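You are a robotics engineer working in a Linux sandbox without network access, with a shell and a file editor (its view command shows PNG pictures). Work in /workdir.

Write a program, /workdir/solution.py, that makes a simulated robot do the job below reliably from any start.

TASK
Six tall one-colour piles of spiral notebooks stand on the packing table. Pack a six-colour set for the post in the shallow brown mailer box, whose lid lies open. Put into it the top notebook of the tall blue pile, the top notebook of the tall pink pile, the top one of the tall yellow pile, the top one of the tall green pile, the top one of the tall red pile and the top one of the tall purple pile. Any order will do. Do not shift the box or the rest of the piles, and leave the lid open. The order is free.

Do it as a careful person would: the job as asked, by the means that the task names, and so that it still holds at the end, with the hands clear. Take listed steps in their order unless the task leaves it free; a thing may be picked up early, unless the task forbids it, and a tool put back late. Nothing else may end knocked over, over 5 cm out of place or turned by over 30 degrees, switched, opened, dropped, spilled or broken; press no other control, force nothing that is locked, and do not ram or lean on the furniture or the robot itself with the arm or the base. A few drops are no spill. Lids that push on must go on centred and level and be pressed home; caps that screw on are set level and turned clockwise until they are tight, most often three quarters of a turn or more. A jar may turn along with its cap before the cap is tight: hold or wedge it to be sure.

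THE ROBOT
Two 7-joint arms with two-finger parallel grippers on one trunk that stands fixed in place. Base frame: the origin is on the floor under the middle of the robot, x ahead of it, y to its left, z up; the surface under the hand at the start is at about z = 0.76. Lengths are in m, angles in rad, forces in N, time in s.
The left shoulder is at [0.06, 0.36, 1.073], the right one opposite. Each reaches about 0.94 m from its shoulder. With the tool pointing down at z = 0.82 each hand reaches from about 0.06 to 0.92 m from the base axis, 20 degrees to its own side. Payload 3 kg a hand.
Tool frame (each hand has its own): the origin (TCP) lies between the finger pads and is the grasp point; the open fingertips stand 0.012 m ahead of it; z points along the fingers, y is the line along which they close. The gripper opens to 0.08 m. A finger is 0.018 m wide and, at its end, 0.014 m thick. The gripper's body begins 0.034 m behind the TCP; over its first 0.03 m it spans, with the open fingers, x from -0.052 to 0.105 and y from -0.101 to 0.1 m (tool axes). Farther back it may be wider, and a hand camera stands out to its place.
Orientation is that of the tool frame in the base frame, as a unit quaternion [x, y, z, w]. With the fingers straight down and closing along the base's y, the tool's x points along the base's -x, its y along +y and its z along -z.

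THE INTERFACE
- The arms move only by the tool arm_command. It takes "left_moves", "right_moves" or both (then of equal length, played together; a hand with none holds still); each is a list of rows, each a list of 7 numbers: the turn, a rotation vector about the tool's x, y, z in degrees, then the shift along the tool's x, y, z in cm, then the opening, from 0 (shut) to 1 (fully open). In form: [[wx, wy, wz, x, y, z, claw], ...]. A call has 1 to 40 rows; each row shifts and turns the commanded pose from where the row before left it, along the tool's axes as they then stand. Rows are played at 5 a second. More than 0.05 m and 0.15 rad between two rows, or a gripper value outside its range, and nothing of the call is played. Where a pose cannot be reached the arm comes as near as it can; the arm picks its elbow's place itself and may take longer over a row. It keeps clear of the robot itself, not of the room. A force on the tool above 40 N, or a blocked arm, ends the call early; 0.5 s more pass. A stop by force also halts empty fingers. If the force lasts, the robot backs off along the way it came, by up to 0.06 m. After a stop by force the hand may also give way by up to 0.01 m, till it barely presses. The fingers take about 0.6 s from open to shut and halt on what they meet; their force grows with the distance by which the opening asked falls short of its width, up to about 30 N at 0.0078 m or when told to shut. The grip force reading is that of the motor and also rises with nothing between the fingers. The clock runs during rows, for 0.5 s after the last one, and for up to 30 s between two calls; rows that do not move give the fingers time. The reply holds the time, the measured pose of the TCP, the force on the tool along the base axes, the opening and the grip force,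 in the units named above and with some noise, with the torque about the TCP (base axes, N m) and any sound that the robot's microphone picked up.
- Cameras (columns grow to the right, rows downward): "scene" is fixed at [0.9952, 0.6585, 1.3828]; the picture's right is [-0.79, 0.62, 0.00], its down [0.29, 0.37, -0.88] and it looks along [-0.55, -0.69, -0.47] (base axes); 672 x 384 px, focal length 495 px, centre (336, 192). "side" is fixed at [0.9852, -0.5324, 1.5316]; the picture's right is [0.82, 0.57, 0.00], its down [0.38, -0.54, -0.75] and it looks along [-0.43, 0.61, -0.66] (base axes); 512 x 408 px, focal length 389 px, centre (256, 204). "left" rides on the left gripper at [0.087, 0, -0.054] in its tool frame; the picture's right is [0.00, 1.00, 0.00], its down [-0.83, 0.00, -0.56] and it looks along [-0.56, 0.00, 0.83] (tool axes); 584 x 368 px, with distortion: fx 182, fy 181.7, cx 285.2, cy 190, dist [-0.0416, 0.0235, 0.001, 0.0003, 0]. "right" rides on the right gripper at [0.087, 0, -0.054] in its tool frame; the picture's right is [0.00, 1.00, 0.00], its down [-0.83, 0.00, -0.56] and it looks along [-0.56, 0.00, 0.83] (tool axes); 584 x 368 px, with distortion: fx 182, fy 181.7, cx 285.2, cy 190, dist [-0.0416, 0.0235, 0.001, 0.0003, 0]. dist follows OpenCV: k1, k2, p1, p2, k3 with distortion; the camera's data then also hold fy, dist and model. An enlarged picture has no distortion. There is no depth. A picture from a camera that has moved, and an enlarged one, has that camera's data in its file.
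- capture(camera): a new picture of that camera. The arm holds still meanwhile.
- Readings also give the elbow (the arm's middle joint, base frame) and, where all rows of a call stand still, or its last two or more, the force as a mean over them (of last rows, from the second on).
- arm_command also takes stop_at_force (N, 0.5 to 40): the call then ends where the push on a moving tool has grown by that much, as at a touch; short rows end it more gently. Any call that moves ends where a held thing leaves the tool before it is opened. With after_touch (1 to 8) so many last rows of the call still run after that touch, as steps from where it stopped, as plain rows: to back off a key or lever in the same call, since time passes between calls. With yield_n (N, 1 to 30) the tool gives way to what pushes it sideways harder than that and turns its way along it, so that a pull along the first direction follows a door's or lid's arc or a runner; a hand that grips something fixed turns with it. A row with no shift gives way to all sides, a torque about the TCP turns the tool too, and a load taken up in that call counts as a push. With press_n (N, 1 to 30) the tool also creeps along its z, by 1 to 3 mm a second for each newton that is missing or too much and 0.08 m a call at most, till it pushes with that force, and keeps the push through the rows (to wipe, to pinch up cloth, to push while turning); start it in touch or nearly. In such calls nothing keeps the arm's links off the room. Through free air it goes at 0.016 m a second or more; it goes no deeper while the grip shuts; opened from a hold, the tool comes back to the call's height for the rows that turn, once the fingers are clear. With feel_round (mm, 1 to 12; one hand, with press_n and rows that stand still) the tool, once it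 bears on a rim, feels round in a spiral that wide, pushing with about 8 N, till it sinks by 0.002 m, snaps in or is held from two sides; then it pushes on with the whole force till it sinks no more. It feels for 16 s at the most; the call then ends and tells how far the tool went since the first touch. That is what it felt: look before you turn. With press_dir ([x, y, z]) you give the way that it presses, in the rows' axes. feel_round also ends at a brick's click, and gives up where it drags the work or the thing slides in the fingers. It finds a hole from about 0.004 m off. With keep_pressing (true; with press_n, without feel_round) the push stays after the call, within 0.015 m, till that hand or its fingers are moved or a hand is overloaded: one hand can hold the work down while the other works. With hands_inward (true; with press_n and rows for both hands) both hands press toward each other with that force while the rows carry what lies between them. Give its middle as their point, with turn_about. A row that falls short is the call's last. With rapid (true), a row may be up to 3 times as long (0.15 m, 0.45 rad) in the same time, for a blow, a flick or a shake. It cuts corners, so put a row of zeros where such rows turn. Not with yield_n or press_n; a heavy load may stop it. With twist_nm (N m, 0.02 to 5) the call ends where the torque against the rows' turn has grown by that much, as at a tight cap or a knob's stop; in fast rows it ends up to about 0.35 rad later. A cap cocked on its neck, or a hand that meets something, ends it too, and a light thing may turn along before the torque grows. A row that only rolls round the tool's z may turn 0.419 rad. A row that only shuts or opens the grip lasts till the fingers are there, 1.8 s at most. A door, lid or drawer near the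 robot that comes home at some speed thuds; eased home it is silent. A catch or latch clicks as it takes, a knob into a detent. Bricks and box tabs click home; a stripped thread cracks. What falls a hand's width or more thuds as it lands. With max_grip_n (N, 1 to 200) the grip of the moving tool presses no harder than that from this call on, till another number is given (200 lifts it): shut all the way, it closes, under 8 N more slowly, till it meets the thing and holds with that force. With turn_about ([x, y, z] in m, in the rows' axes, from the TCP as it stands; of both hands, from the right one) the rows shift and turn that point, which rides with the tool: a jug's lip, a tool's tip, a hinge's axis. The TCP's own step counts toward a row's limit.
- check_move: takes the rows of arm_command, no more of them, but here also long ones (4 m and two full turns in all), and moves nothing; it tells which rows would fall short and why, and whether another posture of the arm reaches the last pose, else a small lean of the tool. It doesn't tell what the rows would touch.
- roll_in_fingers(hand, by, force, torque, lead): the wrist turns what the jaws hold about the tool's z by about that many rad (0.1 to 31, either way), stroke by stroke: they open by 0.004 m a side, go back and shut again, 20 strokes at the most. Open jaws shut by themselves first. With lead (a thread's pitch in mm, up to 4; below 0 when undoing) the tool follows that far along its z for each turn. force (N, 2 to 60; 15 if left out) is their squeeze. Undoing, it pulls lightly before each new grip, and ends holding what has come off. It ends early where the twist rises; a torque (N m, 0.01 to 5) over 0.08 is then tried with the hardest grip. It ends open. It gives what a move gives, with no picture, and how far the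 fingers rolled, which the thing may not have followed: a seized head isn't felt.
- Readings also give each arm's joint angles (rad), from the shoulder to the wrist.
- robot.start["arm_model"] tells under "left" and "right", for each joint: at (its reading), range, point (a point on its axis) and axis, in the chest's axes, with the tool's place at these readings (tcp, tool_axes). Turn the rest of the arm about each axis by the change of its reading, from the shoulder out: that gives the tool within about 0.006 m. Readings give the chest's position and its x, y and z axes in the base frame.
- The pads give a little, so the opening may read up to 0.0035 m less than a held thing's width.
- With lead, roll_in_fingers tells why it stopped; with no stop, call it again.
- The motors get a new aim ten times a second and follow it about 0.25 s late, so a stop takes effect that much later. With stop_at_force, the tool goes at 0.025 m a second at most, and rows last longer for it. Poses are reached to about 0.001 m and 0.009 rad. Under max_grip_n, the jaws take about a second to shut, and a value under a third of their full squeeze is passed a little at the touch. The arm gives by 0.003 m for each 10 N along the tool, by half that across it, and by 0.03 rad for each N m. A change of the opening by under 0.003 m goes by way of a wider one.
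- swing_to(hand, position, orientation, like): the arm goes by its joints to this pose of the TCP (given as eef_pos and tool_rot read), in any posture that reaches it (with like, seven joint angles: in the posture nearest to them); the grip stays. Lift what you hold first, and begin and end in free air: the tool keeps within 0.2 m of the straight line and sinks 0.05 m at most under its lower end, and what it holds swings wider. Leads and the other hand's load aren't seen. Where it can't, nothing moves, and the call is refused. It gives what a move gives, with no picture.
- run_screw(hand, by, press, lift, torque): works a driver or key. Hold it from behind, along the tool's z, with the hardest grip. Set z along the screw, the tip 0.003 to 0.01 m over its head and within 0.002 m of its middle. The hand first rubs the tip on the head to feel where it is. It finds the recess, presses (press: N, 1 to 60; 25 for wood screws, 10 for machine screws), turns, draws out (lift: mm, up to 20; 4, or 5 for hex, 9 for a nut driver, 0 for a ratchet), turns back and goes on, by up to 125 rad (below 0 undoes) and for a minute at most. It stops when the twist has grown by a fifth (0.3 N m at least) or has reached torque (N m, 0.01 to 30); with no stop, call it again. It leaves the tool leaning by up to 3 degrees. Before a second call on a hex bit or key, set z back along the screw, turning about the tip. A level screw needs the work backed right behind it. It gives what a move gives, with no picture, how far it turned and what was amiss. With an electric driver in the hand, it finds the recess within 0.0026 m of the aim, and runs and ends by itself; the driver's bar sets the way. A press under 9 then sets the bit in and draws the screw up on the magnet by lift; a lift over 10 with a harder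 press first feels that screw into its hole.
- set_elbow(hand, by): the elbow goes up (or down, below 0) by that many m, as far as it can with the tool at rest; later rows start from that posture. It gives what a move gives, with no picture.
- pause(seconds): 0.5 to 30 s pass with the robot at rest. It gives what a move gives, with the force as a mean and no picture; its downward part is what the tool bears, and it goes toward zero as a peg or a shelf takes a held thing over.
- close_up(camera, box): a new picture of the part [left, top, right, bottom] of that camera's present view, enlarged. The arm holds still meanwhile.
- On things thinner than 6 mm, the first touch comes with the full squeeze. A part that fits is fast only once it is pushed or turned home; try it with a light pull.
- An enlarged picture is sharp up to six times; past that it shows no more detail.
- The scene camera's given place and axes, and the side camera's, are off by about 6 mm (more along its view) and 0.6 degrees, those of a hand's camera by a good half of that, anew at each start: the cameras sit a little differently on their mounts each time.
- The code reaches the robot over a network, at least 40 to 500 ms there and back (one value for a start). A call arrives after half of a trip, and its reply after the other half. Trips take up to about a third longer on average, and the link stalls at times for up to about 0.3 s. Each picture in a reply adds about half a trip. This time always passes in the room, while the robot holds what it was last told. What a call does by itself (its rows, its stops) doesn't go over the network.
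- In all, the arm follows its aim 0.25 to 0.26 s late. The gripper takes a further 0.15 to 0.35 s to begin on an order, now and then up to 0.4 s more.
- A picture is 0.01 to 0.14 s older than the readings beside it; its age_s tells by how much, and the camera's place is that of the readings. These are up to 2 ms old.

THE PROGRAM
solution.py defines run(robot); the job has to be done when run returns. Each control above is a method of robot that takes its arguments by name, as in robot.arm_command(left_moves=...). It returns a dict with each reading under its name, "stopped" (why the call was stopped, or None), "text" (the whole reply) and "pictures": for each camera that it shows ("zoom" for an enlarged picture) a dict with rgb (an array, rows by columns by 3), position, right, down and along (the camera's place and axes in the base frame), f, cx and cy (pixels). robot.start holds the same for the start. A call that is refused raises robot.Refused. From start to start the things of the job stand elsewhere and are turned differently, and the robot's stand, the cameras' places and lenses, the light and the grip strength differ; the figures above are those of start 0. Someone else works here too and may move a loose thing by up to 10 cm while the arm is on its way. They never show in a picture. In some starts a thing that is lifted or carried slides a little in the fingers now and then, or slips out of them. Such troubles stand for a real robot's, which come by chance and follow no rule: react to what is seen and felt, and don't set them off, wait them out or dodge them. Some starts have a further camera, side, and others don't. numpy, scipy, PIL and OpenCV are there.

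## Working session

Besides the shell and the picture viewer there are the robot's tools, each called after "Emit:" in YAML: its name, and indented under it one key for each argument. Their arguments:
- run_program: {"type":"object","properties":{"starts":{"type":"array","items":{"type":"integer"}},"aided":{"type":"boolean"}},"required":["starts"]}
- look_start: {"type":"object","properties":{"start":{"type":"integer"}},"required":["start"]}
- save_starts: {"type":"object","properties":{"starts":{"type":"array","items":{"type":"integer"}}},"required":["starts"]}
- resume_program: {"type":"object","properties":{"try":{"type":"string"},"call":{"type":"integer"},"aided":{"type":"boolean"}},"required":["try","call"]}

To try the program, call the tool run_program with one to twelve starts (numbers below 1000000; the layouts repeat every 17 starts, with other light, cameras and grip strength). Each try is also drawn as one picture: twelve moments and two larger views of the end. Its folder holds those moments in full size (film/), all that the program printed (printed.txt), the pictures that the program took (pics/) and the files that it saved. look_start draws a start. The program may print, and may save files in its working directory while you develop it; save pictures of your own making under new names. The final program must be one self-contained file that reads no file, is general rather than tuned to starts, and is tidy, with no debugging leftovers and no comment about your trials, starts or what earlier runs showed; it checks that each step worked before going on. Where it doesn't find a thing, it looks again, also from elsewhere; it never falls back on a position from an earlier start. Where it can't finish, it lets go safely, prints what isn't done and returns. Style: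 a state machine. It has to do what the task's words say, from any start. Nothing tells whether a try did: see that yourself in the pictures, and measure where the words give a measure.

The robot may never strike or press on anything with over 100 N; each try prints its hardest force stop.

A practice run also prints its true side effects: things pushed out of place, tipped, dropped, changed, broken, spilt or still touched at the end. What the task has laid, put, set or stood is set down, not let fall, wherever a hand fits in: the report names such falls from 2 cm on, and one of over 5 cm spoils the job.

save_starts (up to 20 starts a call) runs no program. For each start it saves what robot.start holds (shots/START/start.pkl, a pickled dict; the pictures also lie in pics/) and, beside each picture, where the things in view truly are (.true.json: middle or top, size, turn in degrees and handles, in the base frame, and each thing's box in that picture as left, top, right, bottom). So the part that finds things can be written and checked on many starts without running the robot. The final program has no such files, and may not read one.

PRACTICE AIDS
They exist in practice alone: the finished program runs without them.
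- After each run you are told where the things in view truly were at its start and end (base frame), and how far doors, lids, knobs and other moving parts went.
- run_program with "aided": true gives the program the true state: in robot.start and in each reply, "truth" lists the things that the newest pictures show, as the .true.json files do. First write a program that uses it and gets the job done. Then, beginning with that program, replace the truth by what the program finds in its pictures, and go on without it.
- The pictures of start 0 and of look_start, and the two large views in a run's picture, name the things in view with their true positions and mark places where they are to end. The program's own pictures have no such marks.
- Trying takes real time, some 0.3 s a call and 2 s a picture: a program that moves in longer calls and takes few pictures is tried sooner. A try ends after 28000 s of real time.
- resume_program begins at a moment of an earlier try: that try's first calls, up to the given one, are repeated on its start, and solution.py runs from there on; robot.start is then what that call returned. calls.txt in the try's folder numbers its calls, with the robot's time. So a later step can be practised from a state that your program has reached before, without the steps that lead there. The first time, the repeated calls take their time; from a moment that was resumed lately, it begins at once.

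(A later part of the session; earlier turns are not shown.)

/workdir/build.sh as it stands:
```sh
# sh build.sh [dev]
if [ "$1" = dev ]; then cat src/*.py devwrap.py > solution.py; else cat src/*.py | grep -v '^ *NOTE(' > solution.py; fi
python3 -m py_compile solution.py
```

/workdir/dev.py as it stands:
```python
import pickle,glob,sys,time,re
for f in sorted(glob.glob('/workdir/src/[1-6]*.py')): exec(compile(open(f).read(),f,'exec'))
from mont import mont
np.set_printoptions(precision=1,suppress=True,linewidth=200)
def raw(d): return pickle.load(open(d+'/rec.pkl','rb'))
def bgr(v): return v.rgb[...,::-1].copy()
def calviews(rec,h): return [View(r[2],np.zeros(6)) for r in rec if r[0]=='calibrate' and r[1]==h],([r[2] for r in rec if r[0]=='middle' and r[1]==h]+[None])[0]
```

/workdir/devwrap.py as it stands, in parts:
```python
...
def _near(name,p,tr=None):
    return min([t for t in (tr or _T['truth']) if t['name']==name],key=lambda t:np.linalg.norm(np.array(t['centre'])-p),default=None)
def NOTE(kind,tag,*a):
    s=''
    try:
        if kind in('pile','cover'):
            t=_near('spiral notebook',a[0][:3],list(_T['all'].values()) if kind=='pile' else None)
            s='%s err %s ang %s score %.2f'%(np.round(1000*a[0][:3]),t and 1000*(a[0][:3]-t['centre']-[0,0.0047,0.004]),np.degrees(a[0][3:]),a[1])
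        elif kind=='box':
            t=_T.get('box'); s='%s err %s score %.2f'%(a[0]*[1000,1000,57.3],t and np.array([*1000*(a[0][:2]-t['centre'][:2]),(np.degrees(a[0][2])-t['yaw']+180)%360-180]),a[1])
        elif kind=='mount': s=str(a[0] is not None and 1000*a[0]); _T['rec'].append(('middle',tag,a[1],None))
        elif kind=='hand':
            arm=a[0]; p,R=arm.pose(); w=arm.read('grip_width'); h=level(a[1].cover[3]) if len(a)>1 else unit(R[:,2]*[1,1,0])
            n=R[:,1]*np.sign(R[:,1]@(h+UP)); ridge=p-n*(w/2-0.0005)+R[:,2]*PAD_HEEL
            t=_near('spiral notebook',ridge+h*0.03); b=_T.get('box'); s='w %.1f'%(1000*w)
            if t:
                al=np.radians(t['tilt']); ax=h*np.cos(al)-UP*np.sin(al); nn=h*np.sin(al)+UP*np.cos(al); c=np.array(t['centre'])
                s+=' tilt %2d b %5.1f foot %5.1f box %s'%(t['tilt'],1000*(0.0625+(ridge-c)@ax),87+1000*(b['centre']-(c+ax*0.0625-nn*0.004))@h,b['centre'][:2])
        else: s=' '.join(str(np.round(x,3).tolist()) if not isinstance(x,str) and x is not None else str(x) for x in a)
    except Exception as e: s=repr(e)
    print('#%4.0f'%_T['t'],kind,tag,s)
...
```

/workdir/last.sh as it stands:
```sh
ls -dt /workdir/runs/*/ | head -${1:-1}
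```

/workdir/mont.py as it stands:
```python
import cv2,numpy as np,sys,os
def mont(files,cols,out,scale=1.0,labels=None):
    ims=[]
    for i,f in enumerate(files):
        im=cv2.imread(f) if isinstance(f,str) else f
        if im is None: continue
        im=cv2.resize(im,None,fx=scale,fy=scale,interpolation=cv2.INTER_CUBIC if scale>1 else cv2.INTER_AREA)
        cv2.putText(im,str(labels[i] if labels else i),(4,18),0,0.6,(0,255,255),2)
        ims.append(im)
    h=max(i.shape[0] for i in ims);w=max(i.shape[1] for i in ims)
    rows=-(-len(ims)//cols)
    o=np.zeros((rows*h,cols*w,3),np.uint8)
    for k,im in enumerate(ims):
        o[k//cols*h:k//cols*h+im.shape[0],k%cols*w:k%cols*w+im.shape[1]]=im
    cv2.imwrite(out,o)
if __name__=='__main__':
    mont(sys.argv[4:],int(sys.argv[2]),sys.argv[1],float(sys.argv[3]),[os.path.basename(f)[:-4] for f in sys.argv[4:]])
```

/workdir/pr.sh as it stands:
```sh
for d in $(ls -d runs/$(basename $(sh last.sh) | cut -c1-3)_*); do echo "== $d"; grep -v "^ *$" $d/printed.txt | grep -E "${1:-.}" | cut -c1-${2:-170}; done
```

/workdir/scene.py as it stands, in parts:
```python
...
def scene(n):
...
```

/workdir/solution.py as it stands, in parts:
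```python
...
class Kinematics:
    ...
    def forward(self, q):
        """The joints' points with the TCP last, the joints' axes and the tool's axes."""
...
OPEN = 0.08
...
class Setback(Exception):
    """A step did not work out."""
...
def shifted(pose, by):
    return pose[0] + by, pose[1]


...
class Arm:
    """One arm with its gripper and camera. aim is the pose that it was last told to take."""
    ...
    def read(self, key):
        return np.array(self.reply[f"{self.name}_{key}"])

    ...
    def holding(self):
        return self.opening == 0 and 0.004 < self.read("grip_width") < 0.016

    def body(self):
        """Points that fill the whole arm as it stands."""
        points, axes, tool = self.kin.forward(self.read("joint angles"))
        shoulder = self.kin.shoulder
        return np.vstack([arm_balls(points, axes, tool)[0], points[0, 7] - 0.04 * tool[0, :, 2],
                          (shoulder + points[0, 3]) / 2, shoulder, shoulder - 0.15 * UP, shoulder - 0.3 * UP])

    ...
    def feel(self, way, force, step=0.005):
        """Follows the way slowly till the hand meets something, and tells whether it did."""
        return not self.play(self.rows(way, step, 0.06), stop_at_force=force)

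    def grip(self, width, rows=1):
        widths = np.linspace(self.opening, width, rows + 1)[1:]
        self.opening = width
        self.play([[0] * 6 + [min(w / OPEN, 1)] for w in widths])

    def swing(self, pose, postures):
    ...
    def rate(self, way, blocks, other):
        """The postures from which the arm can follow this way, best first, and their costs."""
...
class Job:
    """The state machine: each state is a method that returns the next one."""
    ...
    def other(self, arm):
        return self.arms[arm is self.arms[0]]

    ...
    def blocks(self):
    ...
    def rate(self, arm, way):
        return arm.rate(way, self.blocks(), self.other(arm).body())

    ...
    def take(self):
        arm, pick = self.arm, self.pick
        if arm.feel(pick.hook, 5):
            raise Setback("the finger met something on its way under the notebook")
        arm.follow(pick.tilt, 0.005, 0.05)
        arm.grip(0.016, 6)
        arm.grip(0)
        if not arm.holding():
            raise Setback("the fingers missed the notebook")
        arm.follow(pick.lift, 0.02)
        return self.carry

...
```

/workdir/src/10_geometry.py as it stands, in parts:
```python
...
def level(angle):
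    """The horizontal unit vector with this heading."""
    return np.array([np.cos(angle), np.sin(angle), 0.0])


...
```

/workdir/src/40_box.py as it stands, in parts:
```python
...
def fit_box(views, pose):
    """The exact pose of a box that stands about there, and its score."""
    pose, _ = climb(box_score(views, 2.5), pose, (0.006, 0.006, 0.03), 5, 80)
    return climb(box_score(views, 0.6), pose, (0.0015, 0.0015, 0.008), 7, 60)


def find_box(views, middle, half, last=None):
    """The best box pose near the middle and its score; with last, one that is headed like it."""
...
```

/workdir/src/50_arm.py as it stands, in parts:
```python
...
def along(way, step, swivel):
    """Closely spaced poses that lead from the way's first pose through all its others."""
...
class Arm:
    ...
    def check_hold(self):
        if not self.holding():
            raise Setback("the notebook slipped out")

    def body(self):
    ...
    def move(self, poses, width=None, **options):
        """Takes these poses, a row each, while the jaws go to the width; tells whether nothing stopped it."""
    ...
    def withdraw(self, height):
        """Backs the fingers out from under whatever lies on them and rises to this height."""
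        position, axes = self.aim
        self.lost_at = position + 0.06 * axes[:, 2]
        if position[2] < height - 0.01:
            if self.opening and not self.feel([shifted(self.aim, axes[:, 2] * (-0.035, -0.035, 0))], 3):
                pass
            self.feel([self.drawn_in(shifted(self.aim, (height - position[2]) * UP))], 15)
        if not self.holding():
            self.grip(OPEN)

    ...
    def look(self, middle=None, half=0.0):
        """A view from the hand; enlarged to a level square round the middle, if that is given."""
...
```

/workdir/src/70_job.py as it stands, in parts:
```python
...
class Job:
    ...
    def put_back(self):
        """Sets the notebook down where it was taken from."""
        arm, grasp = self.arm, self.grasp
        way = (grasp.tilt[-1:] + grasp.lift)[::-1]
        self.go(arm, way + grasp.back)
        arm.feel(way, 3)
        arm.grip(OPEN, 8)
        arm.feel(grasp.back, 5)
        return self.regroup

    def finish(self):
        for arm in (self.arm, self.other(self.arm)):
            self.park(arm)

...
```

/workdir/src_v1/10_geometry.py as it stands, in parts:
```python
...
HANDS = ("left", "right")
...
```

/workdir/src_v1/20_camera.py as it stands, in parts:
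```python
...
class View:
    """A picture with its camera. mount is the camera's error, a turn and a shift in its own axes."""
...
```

```bash
cd /workdir && cat > ed.py <<'EOF'
def sub(f,a,b):
    import glob
    f=glob.glob('/workdir/src/%s*'%f)[0] if f[0].isdigit() else f
    s=open(f).read(); assert s.count(a)>=1,(f,a); open(f,'w').write(s.replace(a,b))
EOF
python3 - <<'EOF'
from ed import sub
sub('50','''            if self.opening and not self.feel([shifted(self.aim, axes[:, 2] * (-0.035, -0.035, 0))], 3):
                pass
''','''            if not self.holding():
                self.feel([shifted(self.aim, axes[:, 2] * (-0.04, -0.04, 0))], 3)
''')
sub('70','''        if not arm.holding():
            raise Setback("the fingers missed the notebook")
''','''        if not arm.holding():
            return self.unhook
''')
sub('70','''        arm.feel(way, 3)
        arm.grip(OPEN, 8)
        arm.feel(grasp.back, 5)
        return self.regroup
''','''        arm.feel(way, 3)
        return self.unhook

    def unhook(self):
        self.arm.grip(OPEN, 8)
        self.arm.feel(self.grasp.back, 5)
        raise Setback("the notebook was left where it lay")
''')
sub('devwrap.py',"        elif kind=='mount'","""        elif kind=='stray':
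            t=_near('spiral notebook',a[0][:3]); s='%s ang %s score %.2f true %s'%(np.round(1000*a[0][:3]),np.degrees(a[0][3:]),a[1],t and (t['centre'],t['yaw'],t['tilt']))
        elif kind=='mount'""")
open('drops.py','w').write('''
_D={'done':set(),'rng':None}
def _plan(job):
    if _D['rng'] is None: _D['rng']=np.random.default_rng(int(job.robot.start['pictures']['scene']['rgb'].sum())%100000)
    if job.colour not in _D: _D[job.colour]=(_D['rng'].choice(['lift','swing','down'],p=[.25,.65,.1]),_D['rng'].uniform(0.05,1))
    return _D[job.colour] if job.colour not in _D['done'] else (None,0)
def _drop(job):
    _D['done'].add(job.colour); a=job.arm; a.grip(0.03); a.grip(0); print('#### drop',job.colour,*_D[job.colour],a.aim[0].round(2).tolist()); raise Setback('practice drop')
_go=Job.go; _follow=Arm.follow; _init=Job.__init__
def _i(s,r): _init(s,r); _D['job']=s
def _g(s,arm,way):
    if arm.holding() and _plan(s)[0]=='swing':
        q=arm.rate(way,s.scene.blocks(),s.other(arm).body())[0][0]; q0=arm.read('joint angles'); q=q0+(q-q0)*_plan(s)[1]*0.8
        p,_,t=arm.kin.forward(q); arm.swing((p[0,7],Rotation.from_matrix(t[0]).as_matrix()),[q]); _drop(s)
    _go(s,arm,way)
def _f(arm,way,*a,**k):
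    s=_D['job']
    if arm.holding():
        ph,u=_plan(s)
        if (ph=='lift' and way is s.grasp.lift) or (ph=='down' and s.lay and way[0] is s.lay.over):
            P=along([arm.aim]+way,0.02,0.1); arm.move(P[:int(len(P)*u)+1]); _drop(s)
    _follow(arm,way,*a,**k)
Job.go=_g; Arm.follow=_f; Job.__init__=_i
''')
open('build.sh','w').write('''# sh build.sh [dev|drops]
if [ "$1" = dev ]; then cat src/*.py devwrap.py > solution.py; elif [ "$1" = drops ]; then cat src/*.py devwrap.py drops.py > solution.py; else cat src/*.py | grep -v '^ *NOTE(' > solution.py; fi
python3 -m py_compile solution.py
''')
EOF
sh build.sh dev
```

```text
(no output)
```

Emit:
run_program:
  starts: [17,14]
  aided: true

```text
start 17: the program ran to its end; ended at 538 s after 253 calls; force stops 0; side effects: none; picture: runs/024_start17/film.png
truly, at the start (base frame, m): spiral notebook middle [0.75, 0.302, 0.94], turned 90.0 degrees; mailer box middle [0.332, 0.135, 0.792], turned 122.0 degrees; spiral notebook middle [0.719, 0.172, 0.924], turned 90.0 degrees; spiral notebook middle [0.714, 0.062, 0.916], turned 90.0 degrees; spiral notebook middle [0.715, -0.275, 0.906], turned 90.0 degrees; spiral notebook middle [0.72, -0.172, 0.906], turned 90.0 degrees; spiral notebook middle [0.715, -0.058, 0.896], turned 90.0 degrees; mailer box flap middle [0.548, -0.213, 0.876], turned to 0.0 degrees (shut 100.0, open 0.0); near ear of the mailer box flap middle [0.643, -0.161, 0.877], turned to 0.0 degrees (shut 95.0, open 0.0); notebook cover middle [0.72, -0.167, 0.91], turned to -0.0 degrees (shut 0.0, open 185.0); notebook cover middle [0.715, -0.27, 0.91], turned to -0.0 degrees (shut 0.0, open 185.0); notebook cover middle [0.744, -0.164, 0.9], turned to -0.0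 degrees (shut 0.0, open 185.0); far ear of the mailer box flap middle [0.458, -0.275, 0.877], turned to 0.0 degrees (shut 95.0, open 0.0); spiral notebook middle [0.744, -0.169, 0.896], turned 95.0 degrees; notebook cover middle [0.715, -0.054, 0.9], turned to -0.0 degrees (shut 0.0, open 185.0); notebook cover middle [0.741, -0.158, 0.891], turned to -0.0 degrees (shut 0.0, open 185.0)
truly, at the end (base frame, m): spiral notebook middle [0.34, 0.077, 0.769], turned -58.0 degrees; mailer box middle [0.331, 0.134, 0.792], turned 122.0 degrees; spiral notebook middle [0.338, 0.078, 0.78], turned -58.0 degrees; spiral notebook middle [0.346, 0.067, 0.789], turned -58.0 degrees; spiral notebook middle [0.277, 0.175, 0.769], turned -58.0 degrees; spiral notebook middle [0.281, 0.169, 0.779], turned -58.0 degrees; spiral notebook middle [0.278, 0.174, 0.789], turned -58.0 degrees
truly, parts that move: mailer box flap turns from 100 (shut) to 0 (open) degrees: 0 at the start, -7.7 to 0 on the way, -7.7 at the end; near ear of the mailer box flap turns from 95 (shut) to 0 (open) degrees: 0 at the start, -1.6 to 0 on the way, -1.6 at the end; notebook cover turns from 0 (shut) to 185 (open) degrees: -0 at the start, -0 to -0 on the way, -0 at the end; notebook cover turns from 0 (shut) to 185 (open) degrees: -0 at the start, -0 to -0 on the way, -0 at the end; notebook cover turns from 0 (shut) to 185 (open) degrees: -0 at the start, -0 to -0 on the way, -0 at the end; far ear of the mailer box flap turns from 95 (shut) to 0 (open) degrees: 0 at the start, -1.4 to 0 on the way, -1.4 at the end; notebook cover turns from 0 (shut) to 185 (open) degrees: -0 at the start, -0 to -0 on the way, -0 at the end; notebook cover turns from 0 (shut) to 185 (open) degrees: -0 at the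 start, -0 to -0 on the way, -0 at the end

start 14: the program ran to its end; ended at 515 s after 252 calls; force stops 0; side effects: none; picture: runs/024_start14/film.png
truly, at the start (base frame, m): spiral notebook middle [0.75, 0.252, 0.94], turned 90.0 degrees; mailer box middle [0.33, -0.308, 0.792], turned -91.0 degrees; spiral notebook middle [0.719, 0.122, 0.924], turned 90.0 degrees; spiral notebook middle [0.714, 0.012, 0.916], turned 90.0 degrees; spiral notebook middle [0.715, -0.325, 0.906], turned 90.0 degrees; spiral notebook middle [0.72, -0.222, 0.906], turned 90.0 degrees; spiral notebook middle [0.715, -0.108, 0.896], turned 90.0 degrees; far ear of the mailer box flap middle [0.447, 0.105, 0.877], turned to 0.0 degrees (shut 95.0, open 0.0); notebook cover middle [0.719, 0.127, 0.928], turned to -0.0 degrees (shut 0.0, open 185.0); notebook cover middle [0.714, 0.017, 0.919], turned to -0.0 degrees (shut 0.0, open 185.0); mailer box flap middle [0.338, 0.102, 0.876], turned to 0.0 degrees (shut 100.0, open 0.0); notebook cover middle [0.744, 0.124, 0.917], turned to -0.0 degrees (shut 0.0, open 185.0); spiral notebook middle [0.743, 0.119, 0.913], turned 86.0 degrees; notebook cover middle [0.735, 0.017, 0.909], turned to -0.0 degrees (shut 0.0, open 185.0); notebook cover middle [0.743, 0.131, 0.909], turned to -0.0 degrees (shut 0.0, open 185.0); notebook cover middle [0.732, 0.023, 0.9], turned to -0.0 degrees (shut 0.0, open 185.0)
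truly, at the end (base frame, m): spiral notebook middle [0.308, -0.241, 0.769], turned -91.0 degrees; mailer box middle [0.33, -0.308, 0.792], turned -91.0 degrees; spiral notebook middle [0.307, -0.24, 0.78], turned -91.0 degrees; spiral notebook middle [0.307, -0.252, 0.789], turned -92.0 degrees; spiral notebook middle [0.306, -0.362, 0.769], turned -92.0 degrees; spiral notebook middle [0.305, -0.37, 0.779], turned -91.0 degrees; spiral notebook middle [0.307, -0.364, 0.789], turned -91.0 degrees
truly, parts that move: far ear of the mailer box flap turns from 95 (shut) to 0 (open) degrees: 0 at the start, -0.7 to 0 on the way, -0.7 at the end; notebook cover turns from 0 (shut) to 185 (open) degrees: -0 at the start, -0 to -0 on the way, -0 at the end; notebook cover turns from 0 (shut) to 185 (open) degrees: -0 at the start, -0 to -0 on the way, -0 at the end; mailer box flap turns from 100 (shut) to 0 (open) degrees: 0 at the start, -1.3 to 0 on the way, -1.3 at the end; notebook cover turns from 0 (shut) to 185 (open) degrees: -0 at the start, -0 to -0 on the way, -0 at the end; notebook cover turns from 0 (shut) to 185 (open) degrees: -0 at the start, -0 to -0 on the way, -0 at the end; notebook cover turns from 0 (shut) to 185 (open) degrees: -0 at the start, -0 to -0 on the way, -0 at the end; notebook cover turns from 0 (shut) to 185 (open) degrees: -0 at the start, -0 to -0 on the way, -0 at the end
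```

```bash
cd /workdir && sh pr.sh '^[^#]|box (over|touch)|stray|rescue|stripes|lay|allot' 150
```

```text
== runs/024_start14
# 109 allot  [99.0, 99.0, 4.844, 3.224] [99.0, 7.188, 99.0, 6.466] [[-1, -1], [1, -1]]
# 137 lay left 3.711 [-1, -1] [0.0, 90.0] 1
# 148 box over [ 330.4 -302.6  268.9] err [ 0.4  5.4 -0.2] score 0.44
# 158 box touch [ 329.7 -289.6  269.5] err [-0.3 18.4  0.4] score 0.41
# 206 lay left 3.604 [-1, -1] [0.0, 90.0] 1
# 217 box over [ 330.4 -303.1  269. ] err [ 0.4  4.9 -0. ] score 0.49
# 226 box touch [ 330.2 -302.1  269.2] err [0.2 5.9 0.2] score 0.46
# 272 lay left 3.453 [-1, -1] [0.0, 90.0] 1
# 284 box over [ 330.  -303.2  268.8] err [ 0.   4.8 -0.2] score 0.44
# 292 box touch [ 329.7 -302.   268.8] err [-0.3  6.  -0.2] score 0.44
# 342 lay right 10.36 [1, -1] [0.0, 60.0] -1
# 353 box over [ 330.  -310.2  269.5] err [ 0.  -2.2  0.5] score 0.44
# 363 box touch [ 329.  -306.6  269.2] err [-1.   1.4  0.2] score 0.36
# 408 lay right 9.548 [1, -1] [0.0, 60.0] -1
# 418 box over [ 330.1 -309.   269.3] err [ 0.1 -1.   0.3] score 0.44
# 427 box touch [ 329.4 -309.   269.6] err [-0.6 -1.   0.5] score 0.45
# 472 lay right 9.311 [1, -1] [0.0, 60.0] -1
# 482 box over [ 330.2 -307.8  269.2] err [0.2 0.2 0.1] score 0.42
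# 490 box touch [ 329.9 -308.8  269.2] err [-0.1 -0.8  0.2] score 0.47
All six notebooks are in the box.
== runs/024_start17
# 114 allot  [6.3, 13.248, 3.149, 3.202] [2.872, 3.278, 2.801, 3.118] [[-1, 1], [1, 1]]
# 144 lay right 9.197 [1, 1] [0.0, 90.0] -1
# 155 box over [332.6 133.6 122. ] err [ 0.6 -1.4 -0. ] score 0.36
# 165 box touch [331.6 133.6 122. ] err [-0.4 -1.4  0. ] score 0.56
# 212 lay right 9.068 [1, 1] [0.0, 90.0] -1
# 223 box over [318.5 123.6 122.1] err [-13.5 -10.4   0.1] score 0.38
# 233 box touch [331.7 132.3 122.5] err [-0.3 -1.7  0.5] score 0.54
# 285 lay right 3.347 [1, 1] [0.0, 90.0] 1
# 296 box over [331.4 132.4 123.1] err [-0.6 -1.6  1.1] score 0.48
# 305 box touch [325.  140.  122.3] err [-6.   6.   0.3] score 0.51
# 355 lay left 3.491 [-1, 1] [0.0, 90.0] 1
# 365 box over [329.7 135.  122.4] err [-1.3  1.   0.4] score 0.43
# 375 box touch [331.8 135.1 121.3] err [ 0.8  1.1 -0.7] score 0.47
# 423 lay left 3.401 [-1, 1] [0.0, 90.0] 1
# 434 box over [329.6 135.  122.3] err [-1.4  1.   0.3] score 0.42
# 443 box touch [330.1 134.9 122.2] err [-0.9  0.9  0.2] score 0.50
# 492 lay left 3.315 [-1, 1] [0.0, 90.0] 1
# 503 box over [329.9 135.  122.3] err [-1.1  1.   0.3] score 0.44
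# 511 box touch [329.9 135.3 122. ] err [-1.1  1.3  0. ] score 0.56
All six notebooks are in the box.
```

```bash
cd /workdir && cat > t11.py <<'EOF'
exec(open('dev.py').read())
d=sys.argv[1]; rec=raw(d); txt=open(d+'/printed.txt').read()
M={h:np.array(re.search(r'mount %s \[(.*?)\]'%h,txt).group(1).split(),float)/1000 for h in HANDS}
rng=np.random.default_rng(1); ims=[]
b=[t for r in rec if r[3] for t in r[3] if t['name']=='mailer box'][0]; box=np.array([*b['centre'][:2],np.radians(b['yaw'])])
S=[r for r in rec if r[0]=='stand']
for k in range(0,len(S),2):
    vs=[View(r[2],M[r[1]],0.008) for r in S[k:k+2]]; ims+=[bgr(v) for v in vs]; v=vs[1:]
    p,s=find_box(v,box[:2],0.12,box); o='true: d %3.0f s %.2f |'%(1000*np.linalg.norm((p-box)[:2]),s)
    for r in (0.03,0.06,0.1):
        w=box+r*level(rng.uniform(0,6.3)); p,s=find_box(v,w[:2],0.12,w); o+=' stay %.2f best %.2f err %3.0f |'%(fit_box(v,w)[1],s,1000*np.linalg.norm((p-box)[:2]))
    print(o)
cv2.imwrite('v/st%s.png'%d[-2:],np.vstack([np.hstack(ims[k:k+2]) for k in (0,6)]))
EOF
export OMP_NUM_THREADS=1 OPENBLAS_NUM_THREADS=1
(python3 t11.py runs/024_start14 > /tmp/a.txt 2>&1 &  python3 t11.py runs/024_start17 > /tmp/b.txt 2>&1; wait); cat /tmp/a.txt /tmp/b.txt; sh pr.sh 'box hover|mount|hand' 110
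```

```text
true: d  18 s 0.41 | stay 0.09 best 0.29 err 178 | stay 0.36 best 0.43 err   8 | stay 0.30 best 0.30 err  94 |
true: d   1 s 0.48 | stay 0.36 best 0.36 err  41 | stay 0.44 best 0.44 err  59 | stay 0.04 best 0.31 err 208 |
true: d   6 s 0.44 | stay 0.33 best 0.42 err  27 | stay 0.09 best 0.29 err 144 | stay 0.16 best 0.33 err  67 |
true: d   2 s 0.36 | stay 0.23 best 0.35 err 112 | stay 0.36 best 0.36 err  47 | stay 0.09 best 0.24 err 176 |
true: d   4 s 0.45 | stay 0.40 best 0.45 err  69 | stay 0.44 best 0.44 err  54 | stay 0.15 best 0.16 err 188 |
true: d   1 s 0.47 | stay 0.45 best 0.45 err  16 | stay 0.32 best 0.47 err   1 | stay 0.13 best 0.22 err 191 |
true: d   1 s 0.56 | stay 0.36 best 0.56 err   1 | stay 0.16 best 0.56 err   1 | stay 0.02 best 0.56 err   1 |
true: d   3 s 0.54 | stay 0.36 best 0.54 err   3 | stay 0.41 best 0.54 err   3 | stay 0.13 best 0.54 err   3 |
true: d   9 s 0.51 | stay 0.48 best 0.51 err   8 | stay 0.48 best 0.48 err  56 | stay 0.08 best 0.46 err  67 |
true: d   0 s 0.47 | stay 0.30 best 0.47 err   0 | stay 0.15 best 0.47 err   0 | stay 0.17 best 0.30 err 189 |
true: d   2 s 0.50 | stay 0.38 best 0.50 err   2 | stay 0.44 best 0.50 err   2 | stay 0.25 best 0.50 err   2 |
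true: d   2 s 0.57 | stay 0.46 best 0.57 err   2 | stay 0.36 best 0.56 err   2 | stay 0.26 best 0.56 err   2 |
== runs/024_start14
#  69 mount right [-2.2 -0.7  5.5  0.2  0.5  3. ]
# 104 mount left [0.7 5.5 6.  1.6 3.2 0.9]
# 135 hand shut w 8.3 tilt 29 b   5.3 foot -399.4 box [0.33, -0.308]
# 144 box hover [ 330.4 -304.4  268.8] err [ 0.4  3.6 -0.2] score 0.59
# 156 hand touch w 8.3 tilt 57 b   5.0 foot  13.9 box [0.33, -0.308]
# 168 hand low w 79.8 tilt 19 b   5.8 foot   3.8 box [0.33, -0.308]
# 203 hand shut w 8.3 tilt 30 b   3.7 foot -372.4 box [0.33, -0.308]
# 213 box hover [ 330.  -304.7  268.8] err [-0.   3.3 -0.2] score 0.59
# 225 hand touch w 8.4 tilt 57 b   3.3 foot  14.9 box [0.33, -0.308]
# 236 hand low w 79.9 tilt 15 b   6.5 foot   2.2 box [0.33, -0.308]
# 270 hand shut w 8.1 tilt 29 b   5.4 foot -367.5 box [0.33, -0.308]
# 279 box hover [ 330.2 -304.6  268.8] err [ 0.2  3.4 -0.2] score 0.60
# 291 hand touch w 8.1 tilt 57 b   5.3 foot  13.9 box [0.33, -0.308]
# 302 hand low w 80.2 tilt 16 b   4.9 foot   2.8 box [0.33, -0.308]
# 340 hand shut w 8.4 tilt 29 b   7.6 foot -367.6 box [0.33, -0.308]
# 348 box hover [ 331.1 -308.8  269.3] err [ 1.1 -0.8  0.3] score 0.62
# 362 hand touch w 8.4 tilt 57 b   7.3 foot  16.0 box [0.33, -0.308]
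# 370 hand low w 80.2 tilt 34 b   7.1 foot   5.1 box [0.33, -0.308]
# 405 hand shut w 8.2 tilt 30 b   6.6 foot -373.4 box [0.33, -0.308]
# 414 box hover [ 331.1 -310.5  269.3] err [ 1.1 -2.5  0.2] score 0.61
# 426 hand touch w 8.3 tilt 57 b   6.9 foot  15.1 box [0.33, -0.308]
# 434 hand low w 79.9 tilt 28 b   5.3 foot   3.5 box [0.33, -0.308]
# 469 hand shut w 8.6 tilt 29 b   5.2 foot -371.6 box [0.33, -0.308]
# 477 box hover [ 331.5 -310.6  269.3] err [ 1.5 -2.6  0.3] score 0.63
# 489 hand touch w 8.6 tilt 57 b   5.2 foot  17.0 box [0.33, -0.308]
# 498 hand low w 79.9 tilt 23 b   5.1 foot   3.8 box [0.33, -0.308]
== runs/024_start17
#  71 mount right [0.6 3.5 3.6 0.2 1.7 0.9]
# 108 mount left [ 2.2  1.4 -4.7 -1.   0.4 -4. ]
# 141 hand shut w 8.6 tilt 29 b   7.1 foot -363.3 box [0.332, 0.135]
# 150 box hover [331.  135.9 121.5] err [-1.   0.9 -0.5] score 0.62
# 163 hand touch w 8.6 tilt 57 b   7.1 foot  14.7 box [0.332, 0.135]
# 176 hand low w 79.8 tilt 19 b   7.0 foot   3.7 box [0.332, 0.135]
# 210 hand shut w 8.5 tilt 30 b   6.4 foot -370.0 box [0.332, 0.134]
# 219 box hover [332.3 132.  122. ] err [ 0.3 -2.   0. ] score 0.63
# 231 hand touch w 8.5 tilt 57 b   6.7 foot  13.0 box [0.332, 0.134]
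# 244 hand low w 79.7 tilt 15 b   5.2 foot   1.6 box [0.332, 0.134]
# 282 hand shut w 8.4 tilt 29 b   6.3 foot -366.2 box [0.332, 0.134]
# 291 box hover [327.7 135.5 122.5] err [-4.3  1.5  0.5] score 0.63
# 304 hand touch w 8.4 tilt 57 b   6.4 foot  11.9 box [0.331, 0.134]
# 316 hand low w 79.8 tilt 16 b   8.5 foot   3.4 box [0.331, 0.134]
# 352 hand shut w 8.6 tilt 30 b   6.9 foot -400.0 box [0.331, 0.134]
# 361 box hover [330.5 136.2 122.3] err [-0.5  2.2  0.3] score 0.63
# 374 hand touch w 8.6 tilt 57 b   5.5 foot  13.7 box [0.331, 0.134]
# 386 hand low w 79.7 tilt 18 b   4.1 foot   2.3 box [0.331, 0.134]
# 420 hand shut w 8.5 tilt 30 b   6.5 foot -369.9 box [0.331, 0.134]
# 429 box hover [331.1 136.7 122.2] err [0.1 2.7 0.2] score 0.64
# 442 hand touch w 8.5 tilt 57 b   6.4 foot  15.2 box [0.331, 0.134]
# 453 hand low w 79.5 tilt 16 b   4.4 foot   3.1 box [0.331, 0.134]
# 489 hand shut w 8.5 tilt 29 b   5.7 foot -368.0 box [0.331, 0.134]
# 498 box hover [329.6 135.7 122.4] err [-1.4  1.7  0.4] score 0.65
# 510 hand touch w 8.5 tilt 57 b   6.0 foot  15.3 box [0.331, 0.134]
# 522 hand low w 79.9 tilt 16 b   5.2 foot   3.1 box [0.331, 0.134]
```

View /workdir/v/st14.png

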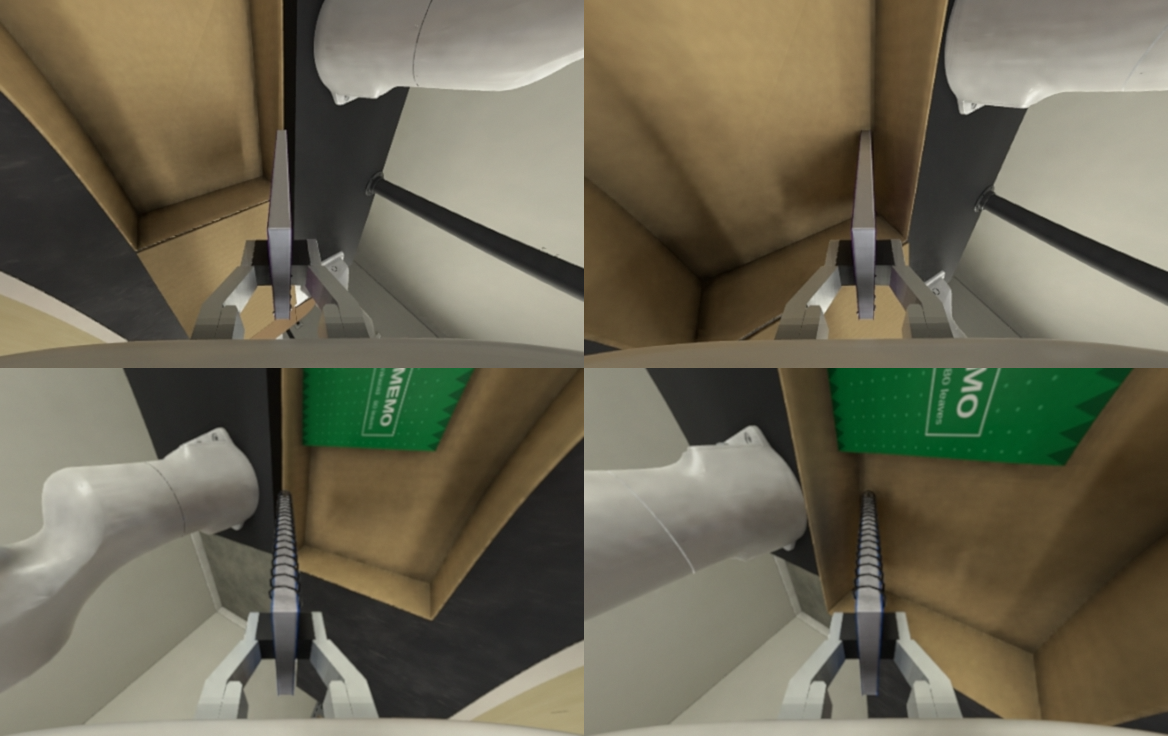

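```bash
cd /workdir && python3 - <<'EOF'
from ed import sub
sub('70',"        NOTE('box', 'over', *fit_box([arm.look()], self.scene.box))\n","")
sub('70',"""        NOTE('box', 'touch', *fit_box([arm.look()], self.scene.box))
        arm.check_hold()
""","""        arm.check_hold()
        if not self.setbacks and not self.scene.box_stands(arm.look()):
            raise Setback("the box is not where it was")
""")
sub('65',"    def note_laid(",'''    def box_stands(self, view):
        """Whether a view from close by shows the box's long walls where they were."""
        box, score = fit_box([view], self.box)
        NOTE('box', 'touch', box, score)
        return score > 0.28 and abs((box - self.box) @ level(box[2] + np.pi / 2)) < 0.008

    def note_laid(''')
EOF
sh build.sh drops
```

```text
(no output)
```

Emit:
run_program:
  starts: [3,11]
  aided: true

```text
start 3: the program ran to its end; ended at 1170 s after 733 calls; force stops 0; side effects: purple notebook was dropped, not set down; blue notebook was dropped, not set down; green notebook was dropped, not set down; pink notebook was dropped, not set down; yellow notebook was dropped, not set down; spiral notebook was let fall 29 cm into its place; picture: runs/025_start3/film.png
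truly, at the start (base frame, m): spiral notebook middle [0.85, 0.402, 0.94], turned 90.0 degrees; mailer box middle [0.507, -0.039, 0.792], turned 40.0 degrees; spiral notebook middle [0.819, 0.272, 0.924], turned 90.0 degrees; spiral notebook middle [0.814, 0.162, 0.916], turned 90.0 degrees; spiral notebook middle [0.815, -0.175, 0.906], turned 90.0 degrees; spiral notebook middle [0.82, -0.072, 0.906], turned 90.0 degrees; spiral notebook middle [0.815, 0.042, 0.896], turned 90.0 degrees; notebook cover middle [0.819, 0.276, 0.928], turned to -0.0 degrees (shut 0.0, open 185.0); notebook cover middle [0.85, 0.407, 0.944], turned to -0.0 degrees (shut 0.0, open 185.0); notebook cover middle [0.815, -0.17, 0.91], turned to -0.0 degrees (shut 0.0, open 185.0); notebook cover middle [0.844, 0.274, 0.917], turned to -0.0 degrees (shut 0.0, open 185.0); spiral notebook middle [0.843, 0.269, 0.913], turned 86.0 degrees; notebook cover middle [0.844, 0.281, 0.909], turned to -0.0 degrees (shut 0.0, open 185.0); notebook cover middle [0.872, 0.409, 0.935], turned to -0.0 degrees (shut 0.0, open 185.0); spiral notebook middle [0.844, 0.286, 0.905], turned -94.0 degrees; notebook cover middle [0.87, 0.402, 0.926], turned to -0.0 degrees (shut 0.0, open 185.0)
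truly, at the end (base frame, m): spiral notebook middle [0.53, -0.027, 0.769], turned -22.0 degrees; mailer box middle [0.507, -0.038, 0.792], turned 40.0 degrees; spiral notebook middle [0.455, -0.05, 0.778], turned -140.0 degrees; spiral notebook middle [0.511, 0.011, 0.786], turned -58.0 degrees; spiral notebook middle [0.705, -0.178, 0.765], turned -132.0 degrees; spiral notebook middle [0.7, -0.072, 0.797], turned 60.0 degrees; spiral notebook middle [0.586, 0.009, 0.82], turned -95.0 degrees
truly, parts that move: notebook cover turns from 0 (shut) to 185 (open) degrees: -0 at the start, -0 to -0 on the way, -0 at the end; notebook cover turns from 0 (shut) to 185 (open) degrees: -0 at the start, -0 to -0 on the way, -0 at the end; notebook cover turns from 0 (shut) to 185 (open) degrees: -0 at the start, -0 to -0 on the way, -0 at the end; notebook cover turns from 0 (shut) to 185 (open) degrees: -0 at the start, -0 to -0 on the way, -0 at the end; notebook cover turns from 0 (shut) to 185 (open) degrees: -0 at the start, -0 to -0 on the way, -0 at the end; notebook cover turns from 0 (shut) to 185 (open) degrees: -0 at the start, -0 to -0 on the way, -0 at the end; notebook cover turns from 0 (shut) to 185 (open) degrees: -0 at the start, -0 to -0 on the way, -0 at the end; notebook cover turns from 0 (shut) to 185 (open) degrees: -0 at the start, -0 to -0 on the way, -0 at the end

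start 11: the program ran to its end; ended at 1398 s after 727 calls; force stops 1, the hardest at 40 N; side effects: blue notebook was dropped, not set down; green notebook was dropped, not set down; red notebook was dropped, not set down; purple notebook was dropped, not set down; spiral notebook was let fall 24 cm into its place; spiral notebook was let fall 22 cm into its place; picture: runs/025_start11/film.png
truly, at the start (base frame, m): spiral notebook middle [0.75, 0.302, 0.94], turned 90.0 degrees; mailer box middle [0.377, -0.105, 0.792], turned 110.0 degrees; spiral notebook middle [0.719, 0.172, 0.924], turned 90.0 degrees; spiral notebook middle [0.714, 0.062, 0.916], turned 90.0 degrees; spiral notebook middle [0.715, -0.275, 0.906], turned 90.0 degrees; spiral notebook middle [0.72, -0.172, 0.906], turned 90.0 degrees; spiral notebook middle [0.715, -0.058, 0.896], turned 90.0 degrees; notebook cover middle [0.719, 0.176, 0.928], turned to -0.0 degrees (shut 0.0, open 185.0); notebook cover middle [0.744, 0.174, 0.917], turned to -0.0 degrees (shut 0.0, open 185.0); notebook cover middle [0.75, 0.307, 0.944], turned to -0.0 degrees (shut 0.0, open 185.0); spiral notebook middle [0.743, 0.169, 0.913], turned 86.0 degrees; notebook cover middle [0.744, 0.181, 0.909], turned to -0.0 degrees (shut 0.0, open 185.0); spiral notebook middle [0.744, 0.186, 0.905], turned -94.0 degrees; notebook cover middle [0.714, 0.067, 0.919], turned to -0.0 degrees (shut 0.0, open 185.0); stiff spiral notebook middle [0.743, 0.17, 0.896], turned 88.0 degrees; notebook cover middle [0.772, 0.309, 0.935], turned to -0.0 degrees (shut 0.0, open 185.0)
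truly, at the end (base frame, m): spiral notebook middle [0.379, -0.18, 0.769], turned 111.0 degrees; mailer box middle [0.377, -0.107, 0.792], turned 110.0 degrees; spiral notebook middle [0.376, -0.167, 0.779], turned 111.0 degrees; spiral notebook middle [0.388, -0.042, 0.769], turned 12.0 degrees; spiral notebook middle [0.601, -0.299, 0.765], turned 95.0 degrees; spiral notebook middle [0.332, -0.057, 0.779], turned -70.0 degrees; spiral notebook middle [0.332, -0.057, 0.79], turned -70.0 degrees
truly, parts that move: notebook cover turns from 0 (shut) to 185 (open) degrees: -0 at the start, -0 to -0 on the way, -0 at the end; notebook cover turns from 0 (shut) to 185 (open) degrees: -0 at the start, -0 to -0 on the way, -0 at the end; notebook cover turns from 0 (shut) to 185 (open) degrees: -0 at the start, -0 to -0 on the way, -0 at the end; notebook cover turns from 0 (shut) to 185 (open) degrees: -0 at the start, -0 to -0 on the way, -0 at the end; notebook cover turns from 0 (shut) to 185 (open) degrees: -0 at the start, -0 to -0 on the way, -0 at the end; notebook cover turns from 0 (shut) to 185 (open) degrees: -0 at the start, -0 to -0 on the way, -0 at the end; notebook cover turns from 0 (shut) to 185 (open) degrees: -0 at the start, -0 to 96 on the way, 92.1 at the end; notebook cover turns from 0 (shut) to 185 (open) degrees: -0 at the start, -0 to -0 on the way, -0 at the end
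```

```bash
cd /workdir && sh pr.sh '^[^#]|####|stray|rescue|stripes' 150 | grep -v 'practice drop' | head -120
```

```text
== runs/025_start11
#### drop purple swing 0.780233131717234 [0.53, -0.01, 1.07]
# 171 stray purple [589.  86. 766.] ang [77.1  1.7  2.5] score 0.90 true ([0.586, 0.086, 0.765], -13.0, 1)
# 186 stray close [590.  86. 768.] ang [77.1  0.6  1.6] score 0.81 true ([0.586, 0.086, 0.765], -13.0, 1)
# 186 stripes  0.01899999938905239 0.21400000154972076
# 186 rescue  [-0.045, 0.0, 0.0] 2
# 231 stray purple [546.  84. 768.] ang [77.8  0.4  3.2] score 0.88 true ([0.545, 0.084, 0.765], -13.0, 1)
# 247 stray close [549.  84. 769.] ang [77.3 -0.3  2.8] score 0.79 true ([0.545, 0.084, 0.765], -13.0, 1)
# 247 stripes  0.017000000923871994 0.19699999690055847
# 247 rescue  [0.0, 0.0, 0.0] 2
#### drop red lift 0.5244142074025976 [0.64, 0.18, 1.06]
# 384 stray red [534. 231. 773.] ang [-23.4   4.5  -0.6] score 0.79 true ([0.534, 0.227, 0.765], 67.0, 179)
# 399 stray close [534. 229. 771.] ang [-22.6   1.5  -0.7] score 0.71 true ([0.534, 0.227, 0.765], 67.0, 179)
# 399 stripes  0.15000000596046448 0.04800000041723251
# 399 rescue  [0.0, 0.0, 0.0] 2
unhook: the notebook was left where it lay
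# 466 stray red [525. 212. 775.] ang [-23.1   0.5  -1.1] score 0.78 true ([0.528, 0.208, 0.765], 67.0, 179)
# 481 stray close [527. 210. 771.] ang [-23.2   0.3  -0.9] score 0.69 true ([0.528, 0.208, 0.765], 67.0, 179)
# 481 stripes  0.1509999930858612 0.04699999839067459
# 481 rescue  [0.0, 0.0, 0.0] 2
#### drop green down 0.0571912318620155 [0.41, -0.14, 1.09]
# 619 stray green [833. 117. 880.] ang [100.   -4.4  14.9] score 0.35 true ([0.715, -0.058, 0.896], 90.0, 2)
# 634 stray green [714.  82. 936.] ang [91.6 -8.1 -1.2] score 0.61 true ([0.715, -0.058, 0.896], 90.0, 2)
# 652 stray close [713.  92. 921.] ang [91.1 -9.7 -0.3] score 0.33 true ([0.733, 0.08, 0.896], -90.0, 1)
examine: the notebook was not found
# 666 stray green [718.  55. 856.] ang [-16.4  41.7 -25.4] score 0.46 true ([0.733, 0.08, 0.896], -90.0, 1)
# 680 stray close [716.  70. 866.] ang [-15.6  41.8 -24.8] score 0.45 true ([0.733, 0.08, 0.896], -90.0, 1)
examine: the notebook was not found
# 695 stray green [736.  70. 895.] ang [ 2.9 11.8  1.8] score 0.50 true ([0.733, 0.08, 0.896], -90.0, 1)
# 709 stray close [736.  68. 904.] ang [ 1.5  4.9 -1.5] score 0.63 true ([0.736, 0.064, 0.905], 91.0, 1)
examine: the notebook was not found
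# 723 stray green [724.  58. 860.] ang [-10.5  32.8 -25.9] score 0.48 true ([0.733, 0.08, 0.896], -90.0, 1)
# 737 stray close [723.  67. 889.] ang [-11.7  31.9 -25.8] score 0.48 true ([0.733, 0.08, 0.896], -90.0, 1)
examine: the notebook was not found
# 750 stray green [761.  48. 844.] ang [  3.4 -23.5   1.4] score 0.55 true ([0.733, 0.08, 0.896], -90.0, 1)
# 763 stray close [734.  63. 896.] ang [  8.1 -20.3   0.3] score 0.49 true ([0.736, 0.064, 0.905], 91.0, 1)
examine: the notebook was not found
# 776 stray green [771.  45. 821.] ang [155.7  32.2 -73.9] score 0.61 true ([0.733, 0.08, 0.896], -90.0, 1)
# 789 stray close [755.  58. 860.] ang [167.3  33.1 -72.9] score 0.51 true ([0.733, 0.08, 0.896], -90.0, 1)
# 789 stripes  0.1589999943971634 0.09399999678134918
# 789 rescue  [-0.023, -0.056, 0.0] 0
rescue: no hand fits in where the notebook lies
# 802 stray green [759.  27. 796.] ang [ 5.8 -9.5 28.4] score 0.57 true ([0.733, 0.08, 0.896], -90.0, 1)
# 816 stray close [755.  31. 780.] ang [-0.  -9.5 27.9] score 0.38 true ([0.733, 0.08, 0.896], -90.0, 1)
examine: the notebook was not found
# 828 stray green [819.  23. 794.] ang [90.3  0.7 17.7] score 0.55 true ([0.736, 0.064, 0.905], 91.0, 1)
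# 842 stray close [860.   5. 739.] ang [89.1  4.7 17. ] score 0.42 true ([0.733, 0.08, 0.896], -90.0, 1)
examine: the notebook was not found
# 854 stray green [742.  42. 820.] ang [ -1.7   6.5 -27.9] score 0.58 true ([0.733, 0.08, 0.896], -90.0, 1)
# 867 stray close [749.  32. 779.] ang [ -4.3   4.9 -26. ] score 0.40 true ([0.733, 0.08, 0.896], -90.0, 1)
examine: the notebook was not found
#### drop blue lift 0.4244558840550131 [0.65, -0.27, 1.03]
# 917 stray blue [ 601. -296.  772.] ang [ 5.5 -0.1  1.4] score 0.71 true ([0.601, -0.299, 0.765], 95.0, 179)
# 933 stray close [ 600. -295.  768.] ang [ 4.5 -0.8  1.4] score 0.56 true ([0.601, -0.299, 0.765], 95.0, 179)
# 933 stripes  0.3199999928474426 0.019999999552965164
rescue: there is no room to take the notebook up
# 950 stray blue [ 601. -296.  771.] ang [4.7 0.3 0.3] score 0.62 true ([0.601, -0.299, 0.765], 95.0, 179)
# 965 stray close [ 602. -295.  769.] ang [ 4.9  2.  -0.2] score 0.56 true ([0.601, -0.299, 0.765], 95.0, 179)
# 965 stripes  0.3630000054836273 0.017999999225139618
rescue: there is no room to take the notebook up
# 984 stray blue [ 601. -296.  770.] ang [4.7 0.3 0.3] score 0.66 true ([0.601, -0.299, 0.765], 95.0, 179)
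#1000 stray close [ 601. -295.  768.] ang [ 4.6 -0.7  0.3] score 0.56 true ([0.601, -0.299, 0.765], 95.0, 179)
#1000 stripes  0.34200000762939453 0.01899999938905239
rescue: there is no room to take the notebook up
#1017 stray blue [ 601. -296.  771.] ang [4.9 1.  0.7] score 0.63 true ([0.601, -0.299, 0.765], 95.0, 179)
#1032 stray close [ 601. -295.  768.] ang [ 4.8  1.8 -0.4] score 0.55 true ([0.601, -0.299, 0.765], 95.0, 179)
#1032 stripes  0.3479999899864197 0.01899999938905239
rescue: there is no room to take the notebook up
#1049 stray blue [ 601. -296.  771.] ang [5.  0.8 0.5] score 0.64 true ([0.601, -0.299, 0.765], 95.0, 179)
#1063 stray close [ 601. -295.  768.] ang [ 4.5 -0.7  0.1] score 0.56 true ([0.601, -0.299, 0.765], 95.0, 179)
#1063 stripes  0.3479999899864197 0.017999999225139618
rescue: there is no room to take the notebook up
#1078 stray blue [ 601. -296.  771.] ang [ 4.6  1.4 -0.9] score 0.67 true ([0.601, -0.299, 0.765], 95.0, 179)
#1091 stray close [ 602. -295.  769.] ang [ 4.8  1.4 -1.1] score 0.55 true ([0.601, -0.299, 0.765], 95.0, 179)
#1091 stripes  0.3569999933242798 0.01899999938905239
rescue: there is no room to take the notebook up
#1108 stray blue [ 603. -296.  771.] ang [5.  4.9 0.6] score 0.63 true ([0.601, -0.299, 0.765], 95.0, 179)
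#1122 stray close [ 601. -295.  768.] ang [ 4.8  2.3 -0.4] score 0.57 true ([0.601, -0.299, 0.765], 95.0, 179)
#1122 stripes  0.3580000102519989 0.017999999225139618
rescue: there is no room to take the notebook up
#1137 stray blue [ 601. -296.  771.] ang [ 4.6  1.3 -0.7] score 0.67 true ([0.601, -0.299, 0.765], 95.0, 179)
#1150 stray close [ 602. -297.  769.] ang [ 4.2  2.6 -1.1] score 0.54 true ([0.601, -0.299, 0.765], 95.0, 179)
#1150 stripes  0.29499998688697815 0.03999999910593033
rescue: there is no room to take the notebook up
#1165 stray blue [ 604. -295.  771.] ang [ 4.4  7.  -1.4] score 0.66 true ([0.601, -0.299, 0.765], 95.0, 179)
#1179 stray close [ 602. -294.  768.] ang [ 5.2  3.5 -1.6] score 0.56 true ([0.601, -0.299, 0.765], 95.0, 179)
#1179 stripes  0.35899999737739563 0.017999999225139618
rescue: there is no room to take the notebook up
#### drop pink lift 0.2181881040055887 [0.68, -0.17, 1.01]
stand: the notebook met something on its way into the box
#### drop yellow lift 0.1341459076940007 [0.69, -0.06, 0.98]
Not in the box: blue, green
== runs/025_start3
#### drop purple lift 0.22602262941339996 [0.81, 0.41, 1.04]
refind_box: stopped (left hand): the held thing left the tool; the commanded pose is now the measured one
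# 162 stray purple [533. -27. 771.] ang [68.7 -2.5  0.3] score 0.78 true ([0.53, -0.028, 0.769], -22.0, 179)
# 178 stray close [533. -27. 775.] ang [68.9 -1.7 -0.3] score 0.71 true ([0.53, -0.028, 0.769], -22.0, 179)
# 178 stripes  0.03099999949336052 0.18199999630451202
#### drop red lift 0.15685806315365408 [0.79, 0.28, 1.01]
#### drop green swing 0.9723139224163477 [0.56, 0.03, 1.07]
# 314 stray green [515.  10. 779.] ang [27.9 12.4 -7.4] score 0.76 true ([0.51, 0.012, 0.786], -59.0, 171)
# 327 stray close [513.  10. 788.] ang [29.6  8.8 -6.9] score 0.67 true ([0.51, 0.012, 0.786], -59.0, 171)
# 327 stripes  0.05299999937415123 0.16300000250339508
#### drop blue swing 0.4835505025716924 [0.62, -0.1, 1.15]
# 375 stray blue [ 704. -182.  767.] ang [-41.9   0.4   2.4] score 0.93 true ([0.705, -0.178, 0.765], -132.0, 1)
# 389 stray close [ 703. -183.  767.] ang [-41.6   0.3   1.2] score 0.74 true ([0.705, -0.178, 0.765], -132.0, 1)
# 389 stripes  0.02199999988079071 0.28600001335144043
# 389 rescue  [-0.165, -0.045, 0.0] 1
rescue: no hand fits in where the notebook lies
# 403 stray blue [ 703. -182.  768.] ang [-41.8   0.5   3.2] score 0.93 true ([0.705, -0.178, 0.765], -132.0, 1)
# 416 stray close [ 702. -183.  767.] ang [-41.6  -0.8   1. ] score 0.74 true ([0.705, -0.178, 0.765], -132.0, 1)
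# 416 stripes  0.024000000208616257 0.28700000047683716
# 416 rescue  [-0.165, -0.045, 0.0] 1
rescue: no hand fits in where the notebook lies
# 431 stray blue [ 703. -182.  769.] ang [-41.9   1.3   1. ] score 0.92 true ([0.705, -0.178, 0.765], -132.0, 1)
# 445 stray close [ 702. -183.  768.] ang [-41.8   0.8   1. ] score 0.75 true ([0.705, -0.178, 0.765], -132.0, 1)
# 445 stripes  0.02199999988079071 0.2919999957084656
# 445 rescue  [-0.165, -0.045, 0.0] 1
rescue: no hand fits in where the notebook lies
# 459 stray blue [ 703. -182.  768.] ang [-41.8   1.2   2.4] score 0.92 true ([0.705, -0.178, 0.765], -132.0, 1)
```

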